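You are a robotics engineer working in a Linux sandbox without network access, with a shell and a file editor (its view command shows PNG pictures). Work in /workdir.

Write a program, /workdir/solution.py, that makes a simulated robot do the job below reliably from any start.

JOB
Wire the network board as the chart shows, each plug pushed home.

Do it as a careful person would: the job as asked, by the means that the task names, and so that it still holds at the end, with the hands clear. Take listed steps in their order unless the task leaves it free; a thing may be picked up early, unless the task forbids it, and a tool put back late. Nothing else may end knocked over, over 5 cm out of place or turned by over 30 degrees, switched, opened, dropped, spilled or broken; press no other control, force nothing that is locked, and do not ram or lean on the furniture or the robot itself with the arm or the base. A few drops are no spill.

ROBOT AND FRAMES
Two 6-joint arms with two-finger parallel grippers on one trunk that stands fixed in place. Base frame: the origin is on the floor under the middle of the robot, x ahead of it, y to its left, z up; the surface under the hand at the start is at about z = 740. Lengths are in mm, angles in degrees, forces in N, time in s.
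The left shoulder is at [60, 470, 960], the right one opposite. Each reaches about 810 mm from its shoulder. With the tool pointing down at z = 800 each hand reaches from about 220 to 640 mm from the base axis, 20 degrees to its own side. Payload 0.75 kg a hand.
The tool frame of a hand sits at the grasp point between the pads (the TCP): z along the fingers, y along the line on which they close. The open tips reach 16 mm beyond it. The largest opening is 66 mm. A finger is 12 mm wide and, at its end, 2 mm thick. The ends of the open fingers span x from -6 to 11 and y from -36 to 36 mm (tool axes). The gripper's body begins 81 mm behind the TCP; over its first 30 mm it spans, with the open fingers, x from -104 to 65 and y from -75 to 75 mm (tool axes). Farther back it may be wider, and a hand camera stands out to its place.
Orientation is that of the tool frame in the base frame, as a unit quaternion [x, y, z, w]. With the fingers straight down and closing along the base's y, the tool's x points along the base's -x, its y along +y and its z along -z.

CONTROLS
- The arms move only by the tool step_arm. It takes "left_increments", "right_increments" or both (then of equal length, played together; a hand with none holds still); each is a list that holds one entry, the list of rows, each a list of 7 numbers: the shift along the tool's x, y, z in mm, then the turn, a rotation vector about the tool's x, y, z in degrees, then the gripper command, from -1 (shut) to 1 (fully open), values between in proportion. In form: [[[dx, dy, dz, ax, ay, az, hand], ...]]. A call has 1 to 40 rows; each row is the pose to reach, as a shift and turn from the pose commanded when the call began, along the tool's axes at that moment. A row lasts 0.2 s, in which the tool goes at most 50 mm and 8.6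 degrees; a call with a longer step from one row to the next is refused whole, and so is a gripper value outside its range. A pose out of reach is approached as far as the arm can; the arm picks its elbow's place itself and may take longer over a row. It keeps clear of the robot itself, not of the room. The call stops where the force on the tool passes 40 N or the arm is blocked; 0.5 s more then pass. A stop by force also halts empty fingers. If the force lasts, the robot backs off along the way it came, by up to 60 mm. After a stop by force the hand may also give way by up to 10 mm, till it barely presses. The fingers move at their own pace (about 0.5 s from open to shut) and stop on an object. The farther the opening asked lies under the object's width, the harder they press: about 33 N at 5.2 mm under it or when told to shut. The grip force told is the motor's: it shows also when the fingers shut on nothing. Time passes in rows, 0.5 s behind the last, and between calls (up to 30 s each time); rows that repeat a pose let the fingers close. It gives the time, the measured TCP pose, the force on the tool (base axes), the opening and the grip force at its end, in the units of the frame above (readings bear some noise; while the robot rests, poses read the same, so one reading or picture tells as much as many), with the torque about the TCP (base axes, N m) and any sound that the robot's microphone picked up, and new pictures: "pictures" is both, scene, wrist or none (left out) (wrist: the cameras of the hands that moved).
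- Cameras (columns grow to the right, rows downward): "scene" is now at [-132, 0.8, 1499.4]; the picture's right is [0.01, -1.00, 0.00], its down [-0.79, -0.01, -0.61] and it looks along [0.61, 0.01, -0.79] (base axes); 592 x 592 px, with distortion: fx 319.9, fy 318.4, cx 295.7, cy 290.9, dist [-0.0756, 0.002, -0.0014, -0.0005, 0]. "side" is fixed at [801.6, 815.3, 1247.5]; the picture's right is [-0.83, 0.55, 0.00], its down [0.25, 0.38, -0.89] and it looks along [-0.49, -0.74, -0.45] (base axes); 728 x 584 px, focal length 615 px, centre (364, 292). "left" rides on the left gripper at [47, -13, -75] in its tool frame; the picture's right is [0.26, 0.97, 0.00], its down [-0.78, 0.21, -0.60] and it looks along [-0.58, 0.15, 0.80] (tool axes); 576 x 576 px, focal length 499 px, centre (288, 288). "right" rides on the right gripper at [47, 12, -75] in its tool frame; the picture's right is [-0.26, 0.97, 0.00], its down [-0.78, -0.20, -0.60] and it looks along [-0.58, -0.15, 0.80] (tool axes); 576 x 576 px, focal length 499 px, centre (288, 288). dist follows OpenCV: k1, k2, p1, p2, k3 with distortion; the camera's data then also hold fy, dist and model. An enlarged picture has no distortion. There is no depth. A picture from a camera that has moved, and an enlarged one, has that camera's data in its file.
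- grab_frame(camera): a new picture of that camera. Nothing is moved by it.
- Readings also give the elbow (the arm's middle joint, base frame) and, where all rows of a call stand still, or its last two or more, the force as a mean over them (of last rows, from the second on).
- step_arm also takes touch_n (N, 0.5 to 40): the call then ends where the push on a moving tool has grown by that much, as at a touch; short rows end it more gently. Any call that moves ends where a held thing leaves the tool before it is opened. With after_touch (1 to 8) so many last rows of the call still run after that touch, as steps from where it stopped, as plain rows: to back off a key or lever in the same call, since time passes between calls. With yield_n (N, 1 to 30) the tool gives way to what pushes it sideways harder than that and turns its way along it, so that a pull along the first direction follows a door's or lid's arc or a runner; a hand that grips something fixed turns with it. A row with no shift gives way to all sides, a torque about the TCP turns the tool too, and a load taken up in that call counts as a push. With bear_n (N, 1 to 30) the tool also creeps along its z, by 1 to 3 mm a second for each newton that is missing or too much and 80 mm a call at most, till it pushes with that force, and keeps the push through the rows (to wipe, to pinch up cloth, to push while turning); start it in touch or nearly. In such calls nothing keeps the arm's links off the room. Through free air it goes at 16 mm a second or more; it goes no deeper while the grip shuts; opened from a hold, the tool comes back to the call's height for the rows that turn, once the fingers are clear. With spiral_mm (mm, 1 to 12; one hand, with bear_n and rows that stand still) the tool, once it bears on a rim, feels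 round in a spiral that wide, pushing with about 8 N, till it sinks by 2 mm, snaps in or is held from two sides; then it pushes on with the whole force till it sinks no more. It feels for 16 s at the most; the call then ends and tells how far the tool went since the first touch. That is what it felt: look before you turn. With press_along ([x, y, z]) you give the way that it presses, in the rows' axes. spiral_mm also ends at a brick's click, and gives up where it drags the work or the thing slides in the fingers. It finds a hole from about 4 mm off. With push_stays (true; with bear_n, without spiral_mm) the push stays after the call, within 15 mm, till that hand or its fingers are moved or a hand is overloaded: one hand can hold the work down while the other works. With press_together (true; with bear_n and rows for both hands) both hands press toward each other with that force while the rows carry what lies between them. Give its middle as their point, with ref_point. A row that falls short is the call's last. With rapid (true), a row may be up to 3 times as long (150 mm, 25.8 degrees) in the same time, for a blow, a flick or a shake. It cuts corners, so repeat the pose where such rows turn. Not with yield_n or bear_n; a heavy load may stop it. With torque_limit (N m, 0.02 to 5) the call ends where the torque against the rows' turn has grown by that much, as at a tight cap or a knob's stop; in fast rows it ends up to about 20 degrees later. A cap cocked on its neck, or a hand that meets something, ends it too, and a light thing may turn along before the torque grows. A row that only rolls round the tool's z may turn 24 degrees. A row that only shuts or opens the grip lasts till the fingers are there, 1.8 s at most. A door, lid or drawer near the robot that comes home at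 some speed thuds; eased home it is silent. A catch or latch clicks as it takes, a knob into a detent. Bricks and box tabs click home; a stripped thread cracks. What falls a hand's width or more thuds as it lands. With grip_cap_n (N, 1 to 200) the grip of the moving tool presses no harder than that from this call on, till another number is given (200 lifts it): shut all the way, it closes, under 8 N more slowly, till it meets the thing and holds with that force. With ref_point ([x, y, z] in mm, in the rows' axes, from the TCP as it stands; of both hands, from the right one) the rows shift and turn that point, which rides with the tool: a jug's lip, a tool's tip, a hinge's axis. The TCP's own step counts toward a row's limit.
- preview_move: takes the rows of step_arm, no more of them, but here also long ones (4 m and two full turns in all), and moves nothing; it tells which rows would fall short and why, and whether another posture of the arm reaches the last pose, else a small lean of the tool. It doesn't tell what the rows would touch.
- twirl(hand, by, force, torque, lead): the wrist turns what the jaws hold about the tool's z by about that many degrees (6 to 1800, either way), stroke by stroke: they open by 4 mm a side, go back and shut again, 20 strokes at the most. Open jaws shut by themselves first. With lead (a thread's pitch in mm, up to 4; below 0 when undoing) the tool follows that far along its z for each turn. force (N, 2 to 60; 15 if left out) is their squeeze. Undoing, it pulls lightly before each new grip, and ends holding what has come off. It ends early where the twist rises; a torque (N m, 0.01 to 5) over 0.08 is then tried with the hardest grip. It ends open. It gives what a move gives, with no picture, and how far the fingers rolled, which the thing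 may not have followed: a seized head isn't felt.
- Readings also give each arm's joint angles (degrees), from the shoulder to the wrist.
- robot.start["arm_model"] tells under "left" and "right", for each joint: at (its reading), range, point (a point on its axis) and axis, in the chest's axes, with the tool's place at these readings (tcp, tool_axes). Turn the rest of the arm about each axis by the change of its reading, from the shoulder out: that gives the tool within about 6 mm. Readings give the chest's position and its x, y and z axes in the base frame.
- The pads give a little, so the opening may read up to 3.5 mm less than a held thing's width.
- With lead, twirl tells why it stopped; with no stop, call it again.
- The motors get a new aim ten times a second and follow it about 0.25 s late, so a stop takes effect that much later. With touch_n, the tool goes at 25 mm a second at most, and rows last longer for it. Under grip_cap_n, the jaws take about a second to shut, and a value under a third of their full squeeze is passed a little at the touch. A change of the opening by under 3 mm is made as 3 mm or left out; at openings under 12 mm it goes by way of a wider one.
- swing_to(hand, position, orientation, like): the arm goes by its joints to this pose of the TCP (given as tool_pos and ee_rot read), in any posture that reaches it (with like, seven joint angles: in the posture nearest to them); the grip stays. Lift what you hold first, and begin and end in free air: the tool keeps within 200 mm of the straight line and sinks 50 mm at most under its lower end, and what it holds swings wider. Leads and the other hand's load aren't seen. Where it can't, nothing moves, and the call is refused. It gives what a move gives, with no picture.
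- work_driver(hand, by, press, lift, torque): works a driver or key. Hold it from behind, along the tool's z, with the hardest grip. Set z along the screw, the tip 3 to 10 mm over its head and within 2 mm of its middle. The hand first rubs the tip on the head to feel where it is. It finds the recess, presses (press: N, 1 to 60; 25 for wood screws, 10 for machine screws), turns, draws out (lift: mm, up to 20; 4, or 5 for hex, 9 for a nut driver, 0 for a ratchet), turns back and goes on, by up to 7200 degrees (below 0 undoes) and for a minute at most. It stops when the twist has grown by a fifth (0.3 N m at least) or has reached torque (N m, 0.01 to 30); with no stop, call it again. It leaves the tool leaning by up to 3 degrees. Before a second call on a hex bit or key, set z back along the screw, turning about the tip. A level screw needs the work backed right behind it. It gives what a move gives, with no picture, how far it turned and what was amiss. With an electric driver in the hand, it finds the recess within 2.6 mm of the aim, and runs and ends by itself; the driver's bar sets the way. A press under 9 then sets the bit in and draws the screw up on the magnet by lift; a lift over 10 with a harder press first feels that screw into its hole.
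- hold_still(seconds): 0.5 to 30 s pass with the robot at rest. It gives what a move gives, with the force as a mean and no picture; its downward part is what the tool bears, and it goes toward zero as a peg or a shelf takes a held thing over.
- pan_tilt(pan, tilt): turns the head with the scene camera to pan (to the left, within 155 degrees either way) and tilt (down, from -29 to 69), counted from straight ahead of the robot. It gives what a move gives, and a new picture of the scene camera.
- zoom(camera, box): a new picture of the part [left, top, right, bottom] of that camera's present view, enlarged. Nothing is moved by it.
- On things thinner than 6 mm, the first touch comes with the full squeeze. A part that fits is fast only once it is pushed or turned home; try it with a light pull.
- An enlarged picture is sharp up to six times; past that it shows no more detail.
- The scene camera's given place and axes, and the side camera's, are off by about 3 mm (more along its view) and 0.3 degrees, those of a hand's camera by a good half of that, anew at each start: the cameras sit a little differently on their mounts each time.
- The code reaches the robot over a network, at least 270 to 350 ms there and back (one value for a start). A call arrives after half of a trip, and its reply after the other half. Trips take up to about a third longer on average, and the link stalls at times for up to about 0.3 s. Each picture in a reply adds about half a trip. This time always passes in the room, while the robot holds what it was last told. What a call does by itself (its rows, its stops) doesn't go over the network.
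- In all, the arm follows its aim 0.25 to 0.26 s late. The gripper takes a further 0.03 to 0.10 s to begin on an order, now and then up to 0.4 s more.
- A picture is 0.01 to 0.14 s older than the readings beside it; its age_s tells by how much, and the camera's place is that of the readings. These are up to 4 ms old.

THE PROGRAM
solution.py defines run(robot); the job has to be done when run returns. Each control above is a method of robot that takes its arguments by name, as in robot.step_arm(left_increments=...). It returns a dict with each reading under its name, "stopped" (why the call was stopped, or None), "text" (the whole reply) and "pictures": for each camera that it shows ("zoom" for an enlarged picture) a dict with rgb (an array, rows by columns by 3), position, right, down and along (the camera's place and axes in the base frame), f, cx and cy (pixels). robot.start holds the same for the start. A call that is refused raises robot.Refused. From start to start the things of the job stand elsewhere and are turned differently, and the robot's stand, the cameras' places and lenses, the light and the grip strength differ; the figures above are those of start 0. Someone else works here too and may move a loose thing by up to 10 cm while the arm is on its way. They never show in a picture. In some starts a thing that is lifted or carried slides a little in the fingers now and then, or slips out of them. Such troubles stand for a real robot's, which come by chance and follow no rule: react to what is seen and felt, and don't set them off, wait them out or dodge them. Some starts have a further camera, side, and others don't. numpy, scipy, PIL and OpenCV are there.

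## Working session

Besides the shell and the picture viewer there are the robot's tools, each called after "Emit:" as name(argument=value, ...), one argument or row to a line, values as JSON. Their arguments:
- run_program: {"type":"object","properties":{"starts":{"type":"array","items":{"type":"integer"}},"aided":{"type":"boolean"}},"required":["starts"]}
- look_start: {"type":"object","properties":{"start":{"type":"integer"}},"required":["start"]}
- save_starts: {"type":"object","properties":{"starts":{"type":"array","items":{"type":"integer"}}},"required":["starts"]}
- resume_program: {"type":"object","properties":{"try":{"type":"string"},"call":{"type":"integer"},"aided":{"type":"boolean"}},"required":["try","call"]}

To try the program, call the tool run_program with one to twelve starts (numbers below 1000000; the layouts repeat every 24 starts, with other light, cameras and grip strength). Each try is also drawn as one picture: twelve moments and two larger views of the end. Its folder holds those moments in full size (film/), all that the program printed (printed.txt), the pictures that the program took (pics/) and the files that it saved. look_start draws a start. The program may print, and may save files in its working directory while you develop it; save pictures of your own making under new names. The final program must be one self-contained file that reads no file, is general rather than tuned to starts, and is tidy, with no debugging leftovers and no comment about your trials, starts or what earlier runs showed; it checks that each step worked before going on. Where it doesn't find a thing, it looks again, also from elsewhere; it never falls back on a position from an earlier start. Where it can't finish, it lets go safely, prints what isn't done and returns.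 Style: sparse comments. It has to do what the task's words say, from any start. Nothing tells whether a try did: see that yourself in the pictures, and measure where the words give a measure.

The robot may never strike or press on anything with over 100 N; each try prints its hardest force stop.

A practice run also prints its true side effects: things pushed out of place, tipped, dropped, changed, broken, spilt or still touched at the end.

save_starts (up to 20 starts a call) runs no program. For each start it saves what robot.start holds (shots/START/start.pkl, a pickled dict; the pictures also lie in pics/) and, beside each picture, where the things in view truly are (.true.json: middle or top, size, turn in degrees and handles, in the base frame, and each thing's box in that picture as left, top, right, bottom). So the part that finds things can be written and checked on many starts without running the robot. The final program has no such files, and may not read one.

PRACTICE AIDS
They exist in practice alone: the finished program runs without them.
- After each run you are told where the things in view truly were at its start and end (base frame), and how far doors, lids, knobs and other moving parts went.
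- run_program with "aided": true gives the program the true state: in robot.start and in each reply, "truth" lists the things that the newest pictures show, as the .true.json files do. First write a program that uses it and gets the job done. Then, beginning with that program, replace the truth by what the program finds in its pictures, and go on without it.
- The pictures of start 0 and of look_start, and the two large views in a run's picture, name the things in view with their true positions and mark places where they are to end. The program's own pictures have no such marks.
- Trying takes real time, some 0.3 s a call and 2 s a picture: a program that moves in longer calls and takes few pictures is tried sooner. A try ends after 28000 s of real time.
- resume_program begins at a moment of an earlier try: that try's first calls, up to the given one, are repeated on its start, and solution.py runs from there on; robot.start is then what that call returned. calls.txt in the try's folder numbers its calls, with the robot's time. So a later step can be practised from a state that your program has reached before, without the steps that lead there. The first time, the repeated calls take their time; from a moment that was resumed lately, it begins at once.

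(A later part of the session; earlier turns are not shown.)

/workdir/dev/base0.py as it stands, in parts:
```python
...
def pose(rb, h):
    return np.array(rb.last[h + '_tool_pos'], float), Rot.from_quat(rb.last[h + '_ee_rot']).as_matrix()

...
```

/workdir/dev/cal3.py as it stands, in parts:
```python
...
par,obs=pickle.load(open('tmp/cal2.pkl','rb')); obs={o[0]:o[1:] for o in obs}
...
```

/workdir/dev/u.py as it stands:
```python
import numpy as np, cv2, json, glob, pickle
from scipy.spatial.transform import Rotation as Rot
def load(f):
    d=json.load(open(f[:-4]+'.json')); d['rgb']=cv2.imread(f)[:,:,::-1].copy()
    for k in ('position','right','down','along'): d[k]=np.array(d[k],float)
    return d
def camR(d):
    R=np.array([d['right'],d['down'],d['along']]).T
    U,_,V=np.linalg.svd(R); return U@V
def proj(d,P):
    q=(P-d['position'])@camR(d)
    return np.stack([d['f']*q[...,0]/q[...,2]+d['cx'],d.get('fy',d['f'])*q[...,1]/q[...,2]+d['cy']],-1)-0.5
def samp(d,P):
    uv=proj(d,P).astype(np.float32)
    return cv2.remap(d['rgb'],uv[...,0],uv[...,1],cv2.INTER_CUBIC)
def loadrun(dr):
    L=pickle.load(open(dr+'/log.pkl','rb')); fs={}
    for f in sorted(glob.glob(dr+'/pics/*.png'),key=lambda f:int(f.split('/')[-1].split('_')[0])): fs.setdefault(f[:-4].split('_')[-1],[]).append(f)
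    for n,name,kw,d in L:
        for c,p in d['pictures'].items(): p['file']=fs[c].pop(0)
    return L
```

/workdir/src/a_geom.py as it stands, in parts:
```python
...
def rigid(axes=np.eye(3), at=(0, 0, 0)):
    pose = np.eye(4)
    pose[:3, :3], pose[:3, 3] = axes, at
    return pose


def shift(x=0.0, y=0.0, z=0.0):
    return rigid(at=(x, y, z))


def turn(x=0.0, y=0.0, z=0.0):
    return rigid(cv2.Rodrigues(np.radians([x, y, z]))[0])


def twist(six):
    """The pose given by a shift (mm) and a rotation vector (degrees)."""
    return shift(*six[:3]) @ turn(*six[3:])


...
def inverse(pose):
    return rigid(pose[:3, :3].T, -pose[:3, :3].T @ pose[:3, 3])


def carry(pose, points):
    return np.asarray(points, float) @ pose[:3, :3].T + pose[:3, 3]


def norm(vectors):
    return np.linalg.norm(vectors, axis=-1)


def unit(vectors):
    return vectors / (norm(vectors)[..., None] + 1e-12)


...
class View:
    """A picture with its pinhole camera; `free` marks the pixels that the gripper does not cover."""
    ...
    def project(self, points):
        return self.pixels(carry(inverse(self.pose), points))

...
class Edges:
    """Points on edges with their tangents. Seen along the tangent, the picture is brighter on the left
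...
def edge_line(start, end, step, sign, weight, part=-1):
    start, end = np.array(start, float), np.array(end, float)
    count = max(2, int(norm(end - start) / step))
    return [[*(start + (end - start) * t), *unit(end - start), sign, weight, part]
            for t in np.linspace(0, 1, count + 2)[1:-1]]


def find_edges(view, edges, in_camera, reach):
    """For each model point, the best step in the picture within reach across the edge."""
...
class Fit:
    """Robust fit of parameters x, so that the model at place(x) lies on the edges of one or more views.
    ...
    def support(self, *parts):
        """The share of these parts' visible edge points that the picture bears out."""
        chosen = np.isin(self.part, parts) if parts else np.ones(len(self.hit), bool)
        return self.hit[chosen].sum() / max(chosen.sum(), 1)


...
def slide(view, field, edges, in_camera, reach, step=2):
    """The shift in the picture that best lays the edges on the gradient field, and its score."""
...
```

View /workdir/tmp/m.png

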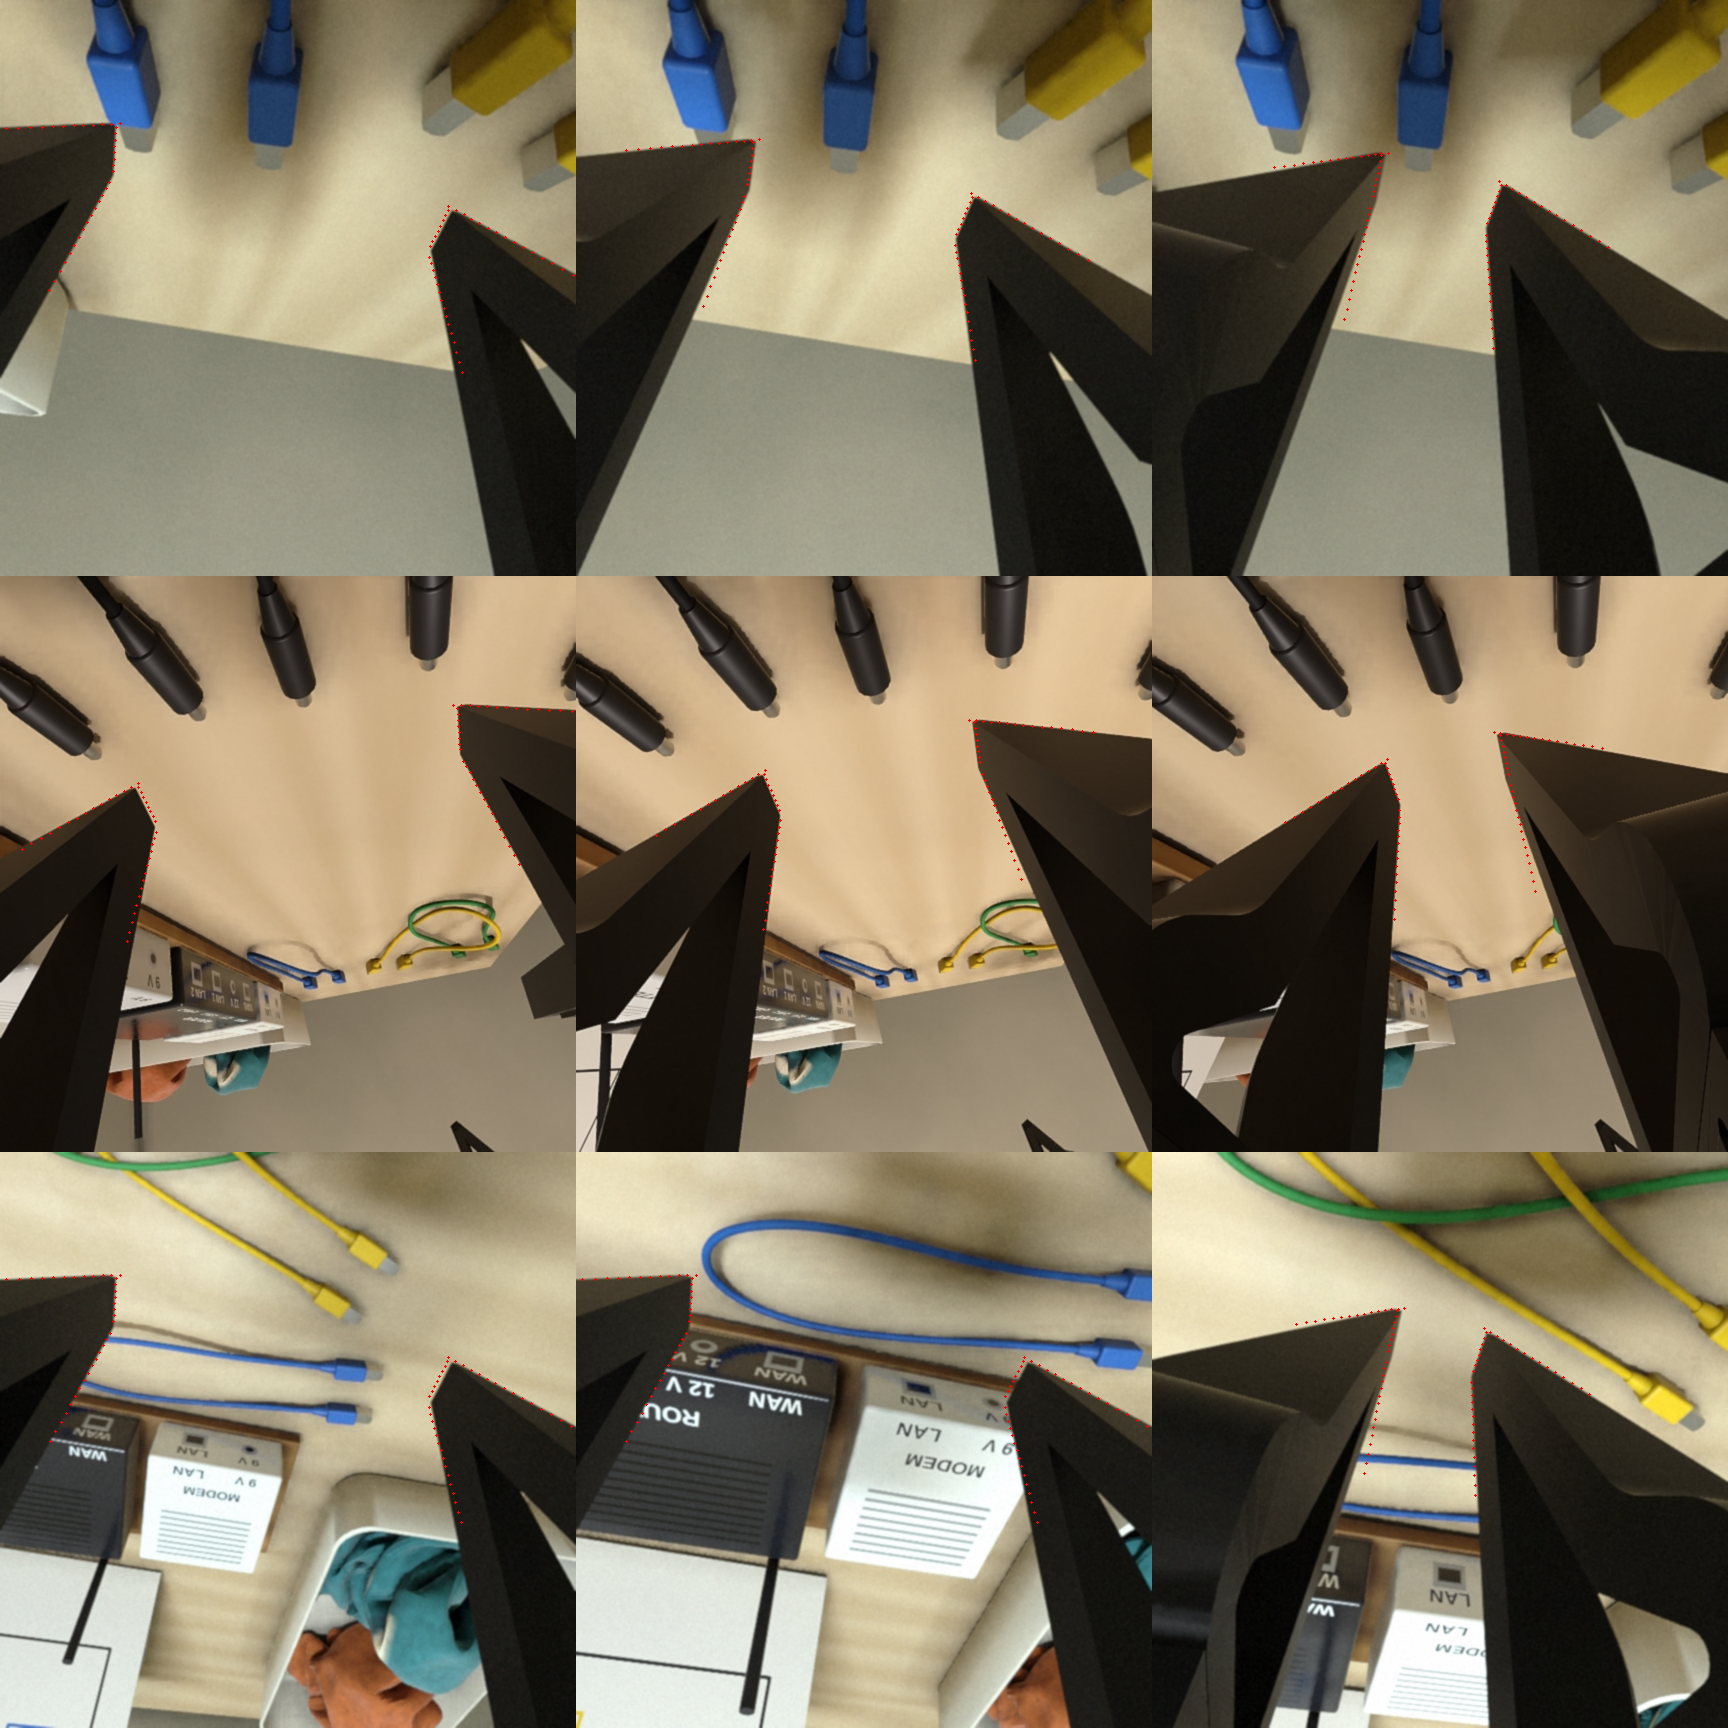

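```bash
cd /workdir && cat > dev/cal5.py <<'E'
import sys; sys.path[:0]=['dev','src']
from u import *
from a_geom import *
np.set_printoptions(suppress=True,linewidth=200,precision=2)
def fm(p,op):
    E=[]; P=p.reshape(-1,3)
    for s in(1,-1):
        Q=(P+[0,op/2,0])*[1,s,1]
        for a,b,n in((Q[0],Q[1],15),(Q[1],Q[2],8),(Q[2],Q[3],15)):
            E.extend([*(a+(b-a)*u),*unit(b-a),-s,1,0] for u in np.linspace(0.05,.95,n+2)[1:-1])
    return Edges(E)
def tool(d,h): return rigid(Rot.from_quat(d[h+'_ee_rot']).as_matrix(),d[h+'_tool_pos'])
G=[]
for dr in ['runs/004_start0']+sorted(glob.glob('runs/005_start*')):
    L=loadrun(dr)
    for h in('left','right'):
        es=[d for n,nm,kw,d in L if h in d['pictures']]
        es=es[-5:-2] if '004' in dr else [es[0],es[4],es[-1]]
        vs=[]
        for d in es:
            v=View(load(d['pictures'][h]['file'])); v.pose=inverse(tool(d,h))@v.pose; v.op=d[h+'_opening']; vs.append(v)
        for v in vs: v.pose=vs[0].pose
        G.append((dr,h,vs))
p=np.array([9,17,-9, 5.5,1,16, -4.7,1,16, -9.6,1.5,-19.]); p0=p.copy(); N=12
X=[]
for it in range(8):
    A=np.diag([.1,.1,100]+[.1]*8+[100]); g=A@(p-p0); X0=X; X=[]; R=[]
    for k,(dr,h,vs) in enumerate(G):
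        M=vs[0].pose; place=lambda x:M@inverse(twist(x))@inverse(M); sp=np.array([1.6]*3+[.17]*3)
        f=Fit(vs,lambda v,T:fm(p,v.op),place,sp,X0[k] if X0 else None,(25,15,8,6) if it<3 else (6,4,3,2)); X.append(f.x); Js=[];ms=[]
        r=12 if it<3 else 4
        for v in vs:
            at,n,fd,sh=find_edges(v,fm(p,v.op),inverse(v.pose)@f.pose,r); ok=fd&sh
            m=lambda y:((v.project(carry(place(y[N:]),fm(y[:N],v.op).points))-at)*n).sum(1)[ok]
            y=np.r_[p,f.x]; m0=m(y); R.append(m0); w=1/(1+(m0/(r/4))**2); Js.append(np.stack([(m(y+1e-3*e)-m0)/1e-3 for e in np.eye(N+6)],1)*w[:,None]); ms.append(m0*w)
        Js.append(np.c_[np.zeros((6,N)),np.diag(1/sp)]); ms.append(f.x/sp)
        Js=np.vstack(Js); Q=np.linalg.qr(Js[:,N:])[0]; Js=Js[:,:N]-Q@(Q.T@Js[:,:N]); A+=Js.T@Js; g+=Js.T@np.concatenate(ms)
        if it==7: print(dr[-7:],h,f.x,f.support().round(2),end=' | ' if h=='left' else '\n')
    p=p-np.linalg.solve(A,g); print(np.percentile(abs(np.concatenate(R)),[50,90]))
print(p.round(2).tolist(),np.mean(X,0),np.std(X,0), np.sqrt(np.diag(np.linalg.inv(f.certainty*4+np.diag(sp**-2)))))
E
python dev/cal5.py; python dev/cal3.py | grep -v raw | cut -c1-200
```

```text
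[0.97 6.37]
[0.36 2.07]
[0.22 0.67]
[0.2  0.55]
[0.2  0.55]
[0.19 0.54]
[0.19 0.54]
_start0 left [ 0.49 -0.05  2.69 -0.11  0.13 -0.12] 0.97 | _start0 right [-2.37  0.8  -1.44  0.01 -0.14  0.18] 0.99
_start0 left [ 0.52  0.65  3.41 -0.06  0.1  -0.13] 0.96 | _start0 right [-1.77  1.27 -0.49  0.01 -0.17  0.08] 0.96
_start1 left [ 0.07 -0.01  1.56  0.03  0.12 -0.07] 0.98 | _start1 right [ 0.92 -1.65  1.76  0.02 -0.08  0.2 ] 0.93
start11 left [-0.41 -0.08  1.77  0.07  0.07 -0.27] 0.91 | start11 right [-0.87 -1.23  0.08 -0.03 -0.19  0.12] 0.95
start12 left [ 1.    1.6  -0.11  0.02  0.1   0.01] 0.95 | start12 right [ 2.16 -0.72 -0.94 -0.02 -0.06 -0.09] 0.9
start14 left [ 0.03 -0.99 -3.09 -0.02  0.01 -0.05] 0.95 | start14 right [ 2.48 -1.18 -1.78  0.05 -0.07  0.01] 0.96
start17 left [-0.89  0.51 -2.6   0.04  0.03 -0.03] 0.95 | start17 right [ 0.29  0.49  2.27  0.02 -0.06  0.39] 0.95
start19 left [-0.18 -1.75 -3.31  0.02  0.03  0.17] 0.96 | start19 right [-0.36 -1.1   1.51  0.04 -0.15  0.09] 0.91
start21 left [-1.71  0.45 -0.28  0.05  0.09 -0.2 ] 0.95 | start21 right [-0.71  1.88  1.02 -0.05  0.   -0.07] 0.96
start22 left [-2.59  0.03 -0.95  0.02  0.05 -0.25] 0.97 | start22 right [-1.33  0.37  2.07 -0.08 -0.07 -0.17] 0.94
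start23 left [-0.09  0.46  2.59 -0.03  0.13  0.03] 0.95 | start23 right [-0.03 -1.57  0.86 -0.02 -0.02 -0.11] 0.94
_start4 left [ 0.31  0.37 -1.75  0.04  0.01 -0.12] 0.9 | _start4 right [ 0.1   0.52 -3.53 -0.07 -0.02 -0.05] 0.94
_start7 left [-0.63  1.26 -1.75  0.02  0.07  0.14] 0.94 | _start7 right [-0.34  0.44  1.09 -0.02 -0.09 -0.  ] 0.96
[0.19 0.54]
[12.85, 13.24, -9.0, 8.47, 0.14, 16.11, -1.65, -0.13, 15.42, -14.16, 3.38, -19.0] [-0.23  0.03  0.02 -0.   -0.01 -0.01] [1.16 1.   1.98 0.04 0.09 0.15] [0.1  0.13 0.04 0.08 0.06 0.02]
0 [ 0.25  0.18 -0.14 -0.37 -0.19 -1.74  1.28 -0.04  3.59] [-0.63 -0.44  0.55  1.78  0.45 -0.26 -0.87 -0.21  0.55] rms [1.4  0.62 1.39 0.29 0.52 0.44] minsup 0.50 0.00
1 [-0.14 -0.77  1.14  2.04 -2.2   1.67 -0.35 -1.13 -0.17] [ 1.63  0.92 -0.67 -4.16 -0.11  2.67  1.17 -1.    1.09] rms [0.59 0.66 0.72 0.13 0.47 0.21] minsup 0.55 0.00
4 [ 1.18  0.44 -0.11 -3.27 -0.21 -0.89 -0.03 -0.46 -2.3 ] [ 1.28  0.34 -0.08 -3.45 -0.45 -3.09  1.67 -0.35 -4.11] rms [0.54 0.42 0.32 0.09 0.15 0.1 ] minsup 0.65 0.04
7 [ 1.14  0.13  0.09 -2.16 -1.26  2.92 -1.18  0.46 -1.47] [ 0.66  0.79 -0.65 -2.17  1.38  1.39 -0.43  0.49  1.64] rms [1.18 0.73 0.36 0.44 0.3  0.36] minsup 0.56 0.00
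11 [ 0.36  0.38 -0.16 -1.06 -0.14 -2.1  -0.56 -0.31  1.08] [-0.08 -0.2   0.73  0.19 -1.49 -0.11  0.83 -2.73 -1.29] rms [0.95 0.49 1.03 0.14 0.66 0.25] minsup 0.55 0.00
12 [-0.34  0.21  0.17 -0.05  0.69  0.74 -0.    1.45  0.05] [ 0.76  0.17  0.13 -0.64 -1.22  1.26  1.62 -0.94 -1.29] rms [0.88 0.46 0.55 0.11 0.46 0.21] minsup 0.50 0.00
14 [ 1.3   1.03 -0.83 -4.64  1.35 -1.23 -2.21 -0.16 -2.93] [-0.3  -0.92  1.48  2.88 -2.3  -2.01  0.27 -0.12 -0.56] rms [1.32 0.93 0.8  0.35 0.74 0.43] minsup 0.50 0.00
17 [ 0.29  0.07  0.08 -0.44  0.11 -0.03 -1.27  0.41 -1.42] [ 2.6   0.53 -0.14 -6.17 -0.72 -0.89  0.31  0.13  1.69] rms [0.72 0.46 0.52 0.09 0.5  0.07] minsup 0.52 0.00
19 [-0.7  -0.22  0.3   2.4   0.07  2.47  0.76 -0.76 -1.2 ] [-0.22 -0.46  0.76  2.19 -1.45 -3.95  0.06 -0.56  1.43] rms [0.83 1.02 0.7  0.28 0.48 0.26] minsup 0.45 0.00
21 [ 0.11  0.74 -0.89 -0.72  1.47 -2.74 -2.87  0.44 -0.39] [-0.13 -0.46  0.67  0.61 -1.21 -0.71  1.19 -0.09  0.13] rms [1.17 0.58 0.85 0.16 0.63 0.18] minsup 0.51 0.00
22 [-0.    0.06  0.17  0.59 -0.41  1.2  -1.82 -0.19 -0.77] [ 0.63 -0.01  0.72 -1.52 -1.48  0.55 -0.69 -0.44  0.87] rms [0.8  0.45 0.47 0.09 0.24 0.14] minsup 0.52 0.00
23 [-0.82 -0.96  1.32  3.98 -1.91  0.44  1.22  0.24  2.69] [-0.2  -0.55  1.45  2.03 -2.9  -3.71 -0.91 -1.5   0.49] rms [0.91 1.32 0.94 0.2  0.45 0.28] minsup 0.44 0.00
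[[ 0.09  0.02 -0.11  0.04 -0.01  0.07]
 [-0.19  0.02 -0.06  0.07 -0.   -0.02]
 [ 0.16  0.03  0.02 -0.03  0.02 -0.02]
 [ 0.02 -0.09 -0.14  0.05 -0.11  0.05]
 [-0.25 -0.34  0.17 -0.03 -0.   -0.06]
 [ 0.43  0.14  0.18 -0.    0.05  0.03]
 [-0.21 -0.08  0.16  0.03  0.15  0.02]
 [-0.14  0.1  -0.08 -0.04 -0.13 -0.07]
 [-0.24  0.12 -0.11 -0.08 -0.19 -0.03]
 [-0.8  -0.28 -0.07  0.21 -0.08  0.11]
 [-0.01  0.01 -0.16  0.01 -0.18  0.06]
 [ 0.97 -0.16 -0.07  0.13  0.31  0.05]
 [-0.18 -0.07 -0.13  0.01 -0.04 -0.02]
 [ 1.05  0.66  1.28 -0.14  1.36 -0.43]]
[0.73 0.61 0.61 0.16 0.31 0.19]
fk [0.83 0.63 0.56 0.16 0.15 0.19]
[ 46.89 -12.54 -75.99 -31.14 -23.98  72.42] [0.47 0.52 0.23 0.07 0.07 0.06]
[ 46.98  12.42 -75.76 -25.68 -33.39 100.77] [0.5  0.51 0.32 0.08 0.07 0.06]
```

```bash
cd /workdir
cat dev/cal4.py; python - <<'E'
import pickle
L=pickle.load(open('runs/005_start0/log.pkl','rb'))
print(L[0][3]['arm_model'])
print({k:v for k,v in L[9][3].items() if k not in('truth','pictures')})
E
```

```text
import sys; sys.path[:0]=['dev','src']
from cal3 import *
rows=[]
for dr in ['runs/004_start0']+sorted(glob.glob('runs/005_start*')):
    L=pickle.load(open(dr+'/log.pkl','rb'))
    for h in('left','right'):
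        m=L[0][3]['arm_model'][h]; d=L[0][3]; rd=lambda d:rigid(Rot.from_quat(d[h+'_ee_rot']).as_matrix(),d[h+'_tool_pos'])
        C0=rd(d); S=np.eye(4); O=[]
        for n,name,kw,d in L[1:]:
            if h+'_increments' in kw:
                S=S@twist(kw[h+'_increments'][0][-1][:6]); T=rd(d); ax,pt,F=chain(m,d[h+'_joint angles']); J=jac(ax,pt,T[:3,3])
                tau=np.degrees(J[:3]).T@d[h+'_force']/1000+J[3:].T@d[h+'_ft_torque']
                O.append((S,T,J,tau,np.array(d[h+'_joint angles'])[J6]))
        def lag(x):
            o=[]
            for S,T,J,tau,q in O:
                C=C0@twist(x)@S; o.append(np.linalg.solve(J,np.r_[T[:3,3]-C[:3,3],untwist(rigid(T[:3,:3]@C[:3,:3].T))[3:]]))
            return np.array(o)
        tau=np.array([o[3] for o in O])
        r=least_squares(lambda x:((lag(x[:6])-tau*x[6:])/[.1,.1,.1,.3,.3,.5]).ravel(),np.r_[np.zeros(6),np.ones(6)*.3])
        if dr[7]=='4' or dr[-2:] in('t1','22'): print(dr,h,r.x,r.fun.reshape(-1,6).std(0)*[.1,.1,.1,.3,.3,.5])
        rows.append((lag(np.zeros(6)),tau,np.array([o[4] for o in O]),lag(r.x[:6])))
l0,tau,q,l=rows[1]
for i in list(range(1,12))+list(range(18,50,1)): print(q[i],l0[i],tau[i])
{'left': {'at': [29.53, -11.43, 0.01, 111.93, -0.03, 80.5, 29.4], 'range': [[-175.0, 175.0], [-104.0, 70.0], [0.0, 0.0], [2.0, 178.0], [-175.0, 175.0], [-105.0, 126.0], [-175.0, 175.0]], 'point': [[60.0, 470.0, -48.0], [60.0, 470.0, 0.0], [60.0, 470.0, 0.0], [59.0, 470.5, 305.9], [230.1, 373.6, 269.4], [315.7, 325.2, 251.2], [314.1, 326.1, 146.5]], 'axis': [[0.0, 0.0, -1.0], [0.4929, 0.8701, 0.0], [0.0, 0.0, 0.0], [0.4929, 0.8701, 0.0], [-0.8555, 0.4846, 0.1822], [0.493, 0.8701, 0.0005], [0.015, -0.009, 0.9998]], 'slides': [False, False, False, False, False, False, False], 'tcp': [312.8, 327.0, 51.5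], 'tool_axes': [[-0.9999, 0.0015, 0.0142], [0.0016, 1.0, 0.009], [-0.0142, 0.009, -0.9999]]}, 'right': {'at': [55.84, 34.46, 0.0, 55.74, 0.03, 91.29, 55.44], 'range': [[-175.0, 175.0], [-104.0, 70.0], [0.0, 0.0], [2.0, 178.0], [-175.0, 175.0], [-105.0, 126.0], [-175.0, 175.0]], 'point': [[60.0, -470.0, -48.1], [60.0, -470.0, 0.0], [60.0, -470.0, 0.0], [182.9, -288.9, 213.6], [295.2, -123.4, 212.9], [351.4, -40.7, 212.6], [349.8, -42.9, 107.9]], 'axis': [[0.0, 0.0, 1.0], [-0.8275, 0.5615, 0.0], [0.0, 0.0, 0.0], [-0.8275, 0.5615, 0.0], [0.5615, 0.8274, -0.0036], [-0.8275, 0.5615, 0.0005], [-0.0151, -0.0213, -0.9997]], 'slides': [False, False, False, False, False, False, False], 'tcp': [348.4, -44.9, 12.9], 'tool_axes': [[-0.9999, -0.006, 0.0144], [-0.0063, 0.9998, -0.0212], [-0.0143, -0.0213, -0.9997]]}}
{'stopped': None, 'text': "time_s: 11.2\nleft_tool_pos: [408.0, 324.3, 867.1]\nleft_ee_rot: [0.303, 0.917, -0.084, 0.245]\nleft_force: [5.3, -3.0, -1.8]\nleft_mean force: [4.04, -2.28, -2.14]\nleft_ft_torque: [0.02, -0.05, 0.06]\nleft_opening: 65.9\nleft_gripper_force: 0.0\nleft_joint angles: [17.6, 2.8, 0.0, 133.4, 32.7, 18.0, -47.9]\nleft_elbow: [131.0, 448.0, 1257.1]\nright_tool_pos: [297.9, -399.5, 999.0]\nright_ee_rot: [0.0, 0.985, 0.006, 0.174]\nright_force: [2.4, 2.3, 0.4]\nright_mean force: [1.79, 2.3, 0.65]\nright_ft_torque: [0.01, -0.01, -0.03]\nright_opening: 65.9\nright_gripper_force: 0.0\nright_joint angles: [21.8, -32.6, 0.0, 133.7, -7.6, 60.2, 24.5]\nright_elbow: [-42.9, -510.9, 1245.1]\nleft joints allow a turn about the tool's z of: [130.0, -220.0]\nchest position: [-0.0, 0.0, 960.2]\nchest axes: [[1.0, 0.0, 0.0], [0.0, 1.0, 0.0], [0.0, 0.0, 1.0]]\nhead pan, tilt: [0.6, 52.1]", 'time_s': 11.2, 'left_tool_pos': [408.0, 324.3, 867.1], 'left_ee_rot': [0.303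, 0.917, -0.084, 0.245], 'left_force': [5.3, -3.0, -1.8], 'left_mean force': [4.04, -2.28, -2.14], 'left_ft_torque': [0.02, -0.05, 0.06], 'left_opening': 65.9, 'left_gripper_force': 0.0, 'left_joint angles': [17.6, 2.8, 0.0, 133.4, 32.7, 18.0, -47.9], 'left_elbow': [131.0, 448.0, 1257.1], 'right_tool_pos': [297.9, -399.5, 999.0], 'right_ee_rot': [0.0, 0.985, 0.006, 0.174], 'right_force': [2.4, 2.3, 0.4], 'right_mean force': [1.79, 2.3, 0.65], 'right_ft_torque': [0.01, -0.01, -0.03], 'right_opening': 65.9, 'right_gripper_force': 0.0, 'right_joint angles': [21.8, -32.6, 0.0, 133.7, -7.6, 60.2, 24.5], 'right_elbow': [-42.9, -510.9, 1245.1], "left joints allow a turn about the tool's z of": [130.0, -220.0], 'chest position': [-0.0, 0.0, 960.2], 'chest axes': [[1.0, 0.0, 0.0], [0.0, 1.0, 0.0], [0.0, 0.0, 1.0]], 'head pan, tilt': [0.6, 52.1]}
```

```bash
cd /workdir && cat runs/004_start0/pics/017_left.json; echo; python - <<'E'
import pickle
L=pickle.load(open('runs/005_start0/log.pkl','rb'))
for i in(3,4): print(L[i][1],{k:v for k,v in L[i][3].items() if k not in('truth',)})
print(L[0][3].keys())
E
python dev/cal4.py | head -60 | cut -c1-170 | tail -36
```

```text
{"position": [442.7, 303.6, 849.0], "right": [-0.9686, -0.2187, -0.1184], "down": [-0.1948, 0.3711, 0.9079], "along": [-0.1546, 0.9024, -0.4021], "f": 498.6, "cx": 288.0, "cy": 288.0, "age_s": 0.045}
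grab_frame {'stopped': None, 'text': 'taken', 'taken': '', 'pictures': {'scene': {'position': array([-1.3200e+02,  8.0000e-01,  1.4994e+03]), 'right': array([ 0.0108, -0.9999,  0.    ]), 'down': array([-0.7887, -0.0086, -0.6147]), 'along': array([ 0.6146,  0.0067, -0.7888]), 'f': 319.9, 'cx': 295.7, 'cy': 290.9, 'fy': 318.4, 'dist': array([-0.0756,  0.002 , -0.0014, -0.0005,  0.    ]), 'model': 'radial', 'age_s': 0.039}}}
zoom {'stopped': None, 'text': '3.87 times; it has an f, cx and cy of its own', '3.87 times; it has an f, cx and cy of its own': '', 'pictures': {'zoom': {'position': array([-1.3200e+02,  8.0000e-01,  1.4994e+03]), 'right': array([ 0.0108, -0.9999,  0.    ]), 'down': array([-0.7887, -0.0085, -0.6147]), 'along': array([ 0.6146,  0.0067, -0.7888]), 'f': 1238.5, 'cx': 870.7, 'cy': 161.1, 'age_s': 0.04}}}
dict_keys(['stopped', 'text', 'time_s', 'left_tool_pos', 'left_ee_rot', 'left_force', 'left_ft_torque', 'left_opening', 'left_gripper_force', 'left_joint angles', 'left_elbow', 'right_tool_pos', 'right_ee_rot', 'right_force', 'right_ft_torque', 'right_opening', 'right_gripper_force', 'right_joint angles', 'right_elbow', 'chest position', 'chest axes', 'head pan, tilt', 'truth', 'arm_model', 'pictures'])
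[ 65.2  47.   71.  -33.   49.2  74. ] [ 0.34  1.73 -1.41  0.09  0.58  0.36] [ 0.33  0.18 -1.92 -0.13 -1.49  0.08]
[ 54.7   7.2 117.5 -31.1  33.1  57.4] [ 0.02  0.15 -0.11 -0.19 -0.06  0.18] [ 0.63  0.39 -1.3  -0.02 -0.86  0.01]
[46.3 17.4 88.2 -7.3 67.5 48.3] [-0.   -1.18  1.64  0.47 -0.73 -0.54] [ 0.54  0.73  2.23  0.28  1.23 -0.04]
[ 34.3   9.7 127.8 -10.9  12.9  14.8] [ 0.25  0.08 -0.51  1.21  0.48 -0.64] [ 0.18  0.06 -1.32 -0.02 -0.63 -0.01]
[ 47.8  32.   99.6 -40.3  34.8  78.4] [-0.28 -0.7   0.58  0.42 -0.1  -0.63] [-0.42  0.26  2.07  0.17  1.07 -0.08]
[ 47.8  32.   99.6 -40.3  34.8  78.4] [-0.36 -0.79  0.73  0.38 -0.18 -0.65] [-0.6  -0.34  1.63  0.09  1.04 -0.06]
[ 47.8  32.   99.5 -40.3  34.9  78.4] [-0.37 -0.85  0.82  0.31 -0.11 -0.62] [-0.53 -0.12  1.55  0.07  0.9  -0.08]
[ 48.   32.3  99.3 -40.3  35.   78.5] [-0.32 -0.74  0.85  0.37 -0.17 -0.57] [-0.65 -0.15  1.63  0.06  0.99 -0.08]
[ 48.   32.5  99.  -40.2  35.1  78.5] [-0.31 -0.63  0.73  0.17 -0.15 -0.3 ] [-0.57  0.18  1.91  0.08  1.05 -0.09]
[ 48.3  32.6  98.6 -40.   35.5  78.5] [-0.16 -0.65  0.59  0.28  0.07 -0.21] [-0.69 -0.08  1.59  0.06  0.96 -0.04]
[ 48.3  32.6  98.6 -40.   35.5  78.5] [-0.07 -0.52  0.33  0.4   0.23 -0.27] [-0.09  0.35  1.76  0.27  0.87 -0.  ]
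[ 48.3  32.6  98.6 -40.   35.4  78.5] [-0.   -0.38  0.05  0.55  0.26 -0.35] [-0.21  0.01  1.15  0.15  0.69 -0.  ]
[ 48.3  32.6  98.6 -40.1  35.1  78.7] [ 0.08 -0.28 -0.22  0.78  0.18 -0.59] [-0.28 -0.99 -0.54 -0.18  0.07 -0.03]
[ 48.3  32.6  98.6 -40.3  34.9  78.9] [ 0.21 -0.16 -0.38  0.41  0.12 -0.16] [ 0.43 -1.03 -1.5  -0.21 -0.56 -0.03]
[ 48.3  32.6  98.8 -40.4  34.7  78.9] [ 0.22 -0.08 -0.36  0.57  0.   -0.47] [ 0.44 -0.27 -1.14 -0.12 -0.57 -0.02]
[ 48.3  32.6  98.9 -40.5  34.7  78.9] [ 0.31  0.04 -0.48  0.56  0.05 -0.38] [ 0.03 -0.59 -1.17 -0.2  -0.42 -0.03]
[ 48.3  32.6  99.2 -40.5  34.6  78.9] [ 0.39  0.13 -0.38  0.53  0.04 -0.36] [ 0.73 -0.14 -1.56 -0.12 -0.89 -0.01]
[ 48.2  32.6  99.2 -40.6  34.5  79. ] [ 0.38  0.18 -0.48  0.62 -0.03 -0.43] [ 0.81 -0.26 -1.23 -0.1  -0.67 -0.04]
[ 48.2  32.6  99.6 -40.7  34.4  79. ] [ 0.44  0.31 -0.29  0.44 -0.03 -0.28] [ 0.67 -0.71 -1.83 -0.21 -0.84 -0.02]
[ 48.1  32.6  99.7 -40.7  34.3  79. ] [ 0.54  0.38 -0.27  0.31  0.06 -0.07] [ 0.59 -0.19 -1.92 -0.16 -1.01  0.03]
[ 48.1  32.5  99.8 -40.7  34.3  79. ] [ 0.47  0.51 -0.28  0.39 -0.02 -0.05] [ 0.88  0.49 -0.87  0.02 -0.8  -0.01]
[ 48.   32.5  99.8 -40.6  34.4  79. ] [ 0.4   0.61 -0.22  0.24 -0.15  0.18] [ 0.57  0.76 -1.07  0.03 -0.94  0.07]
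[ 48.   32.5  99.8 -40.4  34.5  78.8] [ 0.42  0.77 -0.31  0.33  0.08  0.2 ] [ 0.46  0.61 -1.11 -0.02 -0.86  0.05]
[ 48.   32.5  99.8 -40.3  34.7  78.7] [ 0.39  0.83 -0.21  0.38 -0.03  0.19] [ 0.54  1.48 -0.05  0.1  -0.59 -0.01]
[ 48.   32.3  99.8 -40.2  34.7  78.6] [ 0.43  0.79 -0.25  0.25  0.02  0.31] [ 0.92  1.04 -0.61  0.09 -0.81  0.03]
[ 48.   32.2  99.8 -40.1  34.8  78.5] [ 0.4   0.86 -0.19  0.33 -0.07  0.26] [ 0.23  0.84 -0.71 -0.05 -0.67  0.03]
[ 48.   32.2  99.8 -40.1  34.8  78.5] [ 0.38  0.7  -0.2   0.48  0.05  0.06] [ 0.62  0.92 -0.31  0.12 -0.51  0.07]
[ 48.   32.2  99.8 -40.1  34.8  78.5] [ 0.38  0.59 -0.25  0.64  0.18 -0.13] [ 0.75  0.84 -0.34  0.12 -0.5   0.02]
[ 47.9  32.2  99.9 -40.2  34.7  78.5] [ 0.33  0.4  -0.21  0.64  0.11 -0.31] [ 0.79  0.43 -0.77  0.03 -0.65  0.  ]
[ 47.9  32.2  99.9 -40.5  34.4  78.6] [ 0.34  0.32 -0.25  0.37 -0.01 -0.32] [ 0.76 -0.17 -1.18 -0.09 -0.68 -0.04]
[ 47.9  32.2  99.9 -40.6  34.4  78.8] [ 0.32  0.18 -0.26  0.51  0.12 -0.4 ] [ 0.29 -0.02 -0.59 -0.06 -0.34 -0.02]
[ 47.9  32.2  99.9 -40.7  34.3  78.9] [ 0.32  0.05 -0.25  0.46  0.11 -0.26] [ 0.33 -0.29 -0.96 -0.08 -0.46  0.  ]
[ 47.9  32.2  99.9 -40.8  34.2  79.1] [ 0.31 -0.13 -0.21  0.63  0.1  -0.43] [-0.1  -0.1  -0.19 -0.08  0.   -0.04]
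[ 47.9  32.2  99.9 -40.9  34.1  79.3] [ 0.32 -0.24 -0.22  0.58  0.1  -0.29] [ 0.16 -0.38  0.    0.01  0.11 -0.01]
[ 47.9  32.2  99.9 -41.2  33.9  79.6] [ 0.31 -0.29 -0.28  0.49  0.05 -0.24] [ 0.31 -0.77 -1.08 -0.16 -0.38 -0.05]
[ 47.9  32.2 100.  -41.2  33.8  79.6] [ 0.29 -0.41 -0.29  0.62  0.13 -0.4 ] [ 0.4  -0.85 -0.33  0.03  0.01  0.01]
```

```bash
cd /workdir && cat > src/b_models.py <<'E'


# ---------------------------------------------------------------- the board
# Board frame: origin on the table below the socket faces, x into the sockets, y to the left, z up.

SOCKET_Z = 32.2
SOCKET_Y = (293, 250, 177, 136, 95, 53, -18, -60, -102, -172, -216, -289)
NETWORK_SOCKETS = (1, 2, 4, 5, 9, 11)
DARK_SOCKETS = (2, 3, 4, 5, 9, 10)
BOXES = (  # left, right, height, depth, and the vents' front, back, left, right
    (320, 220, 60.0, 114.2, 51.9, 103.7, 306, 234),
    (204, 24, 58.0, 123.6, 47.9, 113.4, 179, 49),
    (10, -130, 56.0, 98.9, 50.6, 88.4, -10, -110),
    (-144, -244, 79.6, 119.1, 45.7, 109.1, -158, -230),
    (-257, -321, 52.0, 71.2, 51.0, 60.6, -267, -313))


def board_edges():
    rows = []
    for socket, y in enumerate(SOCKET_Y):
        frame_sign = -1 if socket in DARK_SOCKETS else 1
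        if socket in NETWORK_SOCKETS:
            for a, b, z, sign in ((6.5, 4.5, SOCKET_Z, 1), (9.55, 8.6, SOCKET_Z + 0.26, frame_sign)):
                corners = [(0, y + a, z + b), (0, y - a, z + b), (0, y - a, z - b), (0, y + a, z - b)]
                for k in range(4):
                    rows += edge_line(corners[k - 1], corners[k], 2.2 * b / 4.5, sign, 1, socket)
        else:
            for radius, sign in ((3.2, 1), (6.55, frame_sign)):
                rows += [[0, y + radius * np.cos(t), SOCKET_Z + radius * np.sin(t), 0, -np.sin(t), np.cos(t),
                          sign, 1, socket] for t in np.arange(16) * np.pi / 8]
    rows += edge_line((-1, 335, 2.2), (-1, -335, 2.2), 7.5, 1, 0.5)
    for y in (335, -335):
        rows += edge_line((60, y, 13.6), (0, y, 13.6), 7.5, 0, 0.3)
    for left, right, height, depth, front, back, vent_left, vent_right in BOXES:
        rows += edge_line((depth, left, height - 0.6), (depth, right, height - 0.6), 8, 0, 0.5)
        rows += edge_line((front, vent_left, height), (front, vent_right, height), 12, -1, 0.3)
        rows += edge_line((back, vent_left, height), (back, vent_right, height), 12, 1, 0.3)
        rows += edge_line((0.7, left, height - 0.7), (0.7, right, height - 0.7), 8, 0, 0)
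        for y in (left, right):
            rows += edge_line((0, y, 14), (0, y, height), 7.5, 0, 0)
            rows += edge_line((0, y, height), (depth, y, height), 13, 0, 0)
    return Edges(rows)


BOARD = board_edges()


def socket_pose(board, socket):
    return board @ shift(0, SOCKET_Y[socket], SOCKET_Z)


def search(view, field, edges, in_camera, rolls, depths, reach):
    """Coarse search over the camera's roll, distance and aim; gives the model's best pose in the camera."""
    tries = [turn(z=roll) @ shift(z=depth) @ in_camera for roll in rolls for depth in depths]
    found = [slide(view, field, edges, pose, reach) for pose in tries]
    best = int(np.argmax([score for score, _ in found]))
    across, down = np.degrees(found[best][1] / view.focal)
    return turn(-down, across) @ tries[best]


# ---------------------------------------------------------------- the fingers

FINGER = np.array([(12.85, 13.24, -9.0), (8.47, 0.14, 16.11), (-1.65, -0.13, 15.42), (-14.16, 3.38, -19.0)])


def finger_outlines(opening):
    return [(side, (FINGER + (0, opening / 2, 0)) * (1, side, 1)) for side in (1, -1)]


def finger_edges(opening):
    return Edges([row for side, line in finger_outlines(opening) for start, end in zip(line, line[1:])
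                  for row in edge_line(start, end, 1.5, -side, 1)])


def hide_fingers(view, tool, opening):
    for _, line in finger_outlines(opening):
        outer, back, front, inner = view.project(carry(tool, line))
        outline = [back + 3000 * unit(outer - back), back, front, front + 3000 * unit(inner - front)]
        cv2.fillPoly(view.free, [np.int32(outline)], 0)
        cv2.polylines(view.free, [np.int32(outline)], False, 0, 7)


# ---------------------------------------------------------------- the plugs
# Plug frame: origin in the middle of the shoulder where the nose leaves the body, x along the nose, z up.

def ring(x, radius):
    return [(x, radius * np.cos(t), radius * np.sin(t)) for t in np.arange(40) * np.pi / 20]


def oblong(x, half_y, half_z):
    return [(x, a * half_y, b * half_z) for a in (1, -1) for b in (1, -1)]


def rounded_box(length, half_y, half_z, radius):
    octant = unit(np.array([(a, b, 4.0 - a - b) for a in range(5) for b in range(5 - a)]))
    corner = np.array([length / 2, half_y, half_z]) + radius * (octant - 1)
    return np.concatenate([corner * (a, b, c) for a in (1, -1) for b in (1, -1) for c in (1, -1)]) - (length / 2, 0, 0)


NOSE, BODY, BOOT = range(3)


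class Shape:
    """A plug as three convex solids, one behind the other."""

    def __init__(self, nose, body, boot):
        self.solids = [np.array(solid, float) for solid in (nose, body, boot)]
        self.nose = self.solids[NOSE][:, 0].max()
        self.body, self.tail = -self.solids[BODY][:, 0].min(), -self.solids[BOOT][:, 0].min()
        self.width, self.height = 2 * self.solids[BODY][:, 1:].max(0)

    def hulls(self, view, in_camera):
        for solid in self.solids:
            pixels = np.float32(view.pixels(carry(in_camera, solid)))
            order = cv2.convexHull(pixels, returnPoints=False)[:, 0]
            yield solid[order], pixels[order]

    def edges(self, view, in_camera):
        """The visible outlines of the three solids."""
        hulls = list(self.hulls(view, in_camera))
        from_behind = inverse(in_camera)[0, 3] < 0
        hidden_by = ((BODY,), (BOOT,), (BODY,)) if from_behind else ((), (NOSE, BOOT), (BODY,))
        rows = []
        for part, (corners, pixels) in enumerate(hulls):
            sides = np.roll(corners, -1, 0) - corners
            ends = np.r_[0, np.cumsum(norm(np.roll(pixels, -1, 0) - pixels))]
            places = np.interp(np.arange(2, min(ends[-1], 1500), 4.0), ends, np.arange(len(ends)))
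            side = places.astype(int)
            points = corners[side] + sides[side] * (places - side)[:, None]
            for point, tangent, pixel in zip(points, unit(sides[side]), view.pixels(carry(in_camera, points)).tolist()):
                if all(cv2.pointPolygonTest(hulls[other][1], pixel, True) < -2 for other in hidden_by[part]):
                    rows.append([*point, *tangent, 0, 1, part])
        return Edges(rows)


NETWORK = Shape(oblong(0, 4.2, 6) + oblong(8, 4.2, 6) + oblong(11, 3, 4.5), rounded_box(24, 6.5, 7.5, 1.5),
                ring(-24, 4.5) + ring(-37, 3))
POWER = Shape(ring(0, 2.75) + ring(7.5, 2.75) + ring(9.5, 1.5), ring(0, 5.5) + ring(-22, 5.5),
              ring(-22, 4.5) + ring(-35, 2.6))
E
cat > dev/lib.py <<'E'
import sys,glob; sys.path[:0]=['/workdir/dev']
from u import *
for _f in sorted(glob.glob('/workdir/src/*.py')): exec(compile(open(_f).read(),_f,'exec'))
np.set_printoptions(suppress=True,linewidth=200,precision=2)
def tool(d,h): return rigid(Rot.from_quat(d[h+'_ee_rot']).as_matrix(),d[h+'_tool_pos'])
def draw(v,items,box=None,k=2,im=None):
    im=np.ascontiguousarray((v.rgb if im is None else im).clip(0,255).astype(np.uint8)[:,:,::-1]); x0,y0,x1,y1=box or (0,0,im.shape[1],im.shape[0])
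    im=cv2.warpAffine(im,np.array([[k,0,(.5-x0)*k-.5],[0,k,(.5-y0)*k-.5]]),(int((x1-x0)*k),int((y1-y0)*k)),flags=cv2.INTER_CUBIC)
    for P,c in items:
        for q in v.project(P): cv2.circle(im,tuple(np.rint(((q+.5-[x0,y0])*k-.5).clip(-1e4,1e4)).astype(int).tolist()),1 if k>=1 else 0,c,-1)
    return im
def grid(ims,n,f='tmp/m.png'):
    ims=list(ims)+[np.zeros_like(ims[0])]*(-len(ims)%n)
    cv2.imwrite(f,np.vstack([np.hstack(ims[i:i+n]) for i in range(0,len(ims),n)]))
def onplane(v,px,z):
    d=v.pose[:3,:3]@np.r_[(np.array(px,float)-v.centre)/v.focal,1]; return v.pose[:3,3]+d*(z-v.pose[2,3])/d[2]
E
cat > dev/plug1.py <<'E'
from lib import *
from cal3 import obs
# rectified side-on looks at plugs from calibrated wrist views
ims=[]
for s in (0,1,4,7,11,12,14,17,19,21,22,23):
    L=loadrun(f'runs/005_start{s}'); b=[t for t in L[0][3]['truth'] if t['name']=='network board'][0]
    B=shift(*b['centre'][:2],740)@turn(z=b['yaw']+90)@shift(-69,.45)
    for n,name,kw,d in L:
        for h in('left','right'):
            if (s,h,n) in obs:
                p=load(d['pictures'][h]['file']); v=View(p); v.pose=B@inverse(obs[s,h,n][0])
                for t in L[0][3]['truth']:
                    if 'plug' in t['name']:
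                        q=v.project(np.array(t['centre'])); r=norm(t['centre']-v.pose[:3,3])
                        if r<215 and 150<q[0]<430 and 50<q[1]<400: ims.append((r,t['name'],draw(v,[],(int(q[0])-90,int(q[1])-50,int(q[0])+90,int(q[1])+50),3,p['rgb'])))
ims.sort(key=lambda a:a[0]); print([(round(i[0]),i[1][0]) for i in ims])
grid([i[2] for i in ims if i[1][0]=='n'][:6]+[i[2] for i in ims if i[1][0]=='p'][:6],3)
E
cd /workdir && python dev/plug1.py
```

```text
[]Traceback (most recent call last):
  File "/workdir/dev/plug1.py", line 17, in <module>
    grid([i[2] for i in ims if i[1][0]=='n'][:6]+[i[2] for i in ims if i[1][0]=='p'][:6],3)
    ~~~~^^^^^^^^^^^^^^^^^^^^^^^^^^^^^^^^^^^^^^^^^^^^^^^^^^^^^^^^^^^^^^^^^^^^^^^^^^^^^^^^^^^
  File "/workdir/dev/lib.py", line 13, in grid
    ims=list(ims)+[np.zeros_like(ims[0])]*(-len(ims)%n)
                                 ~~~^^^
IndexError: list index out of range
```

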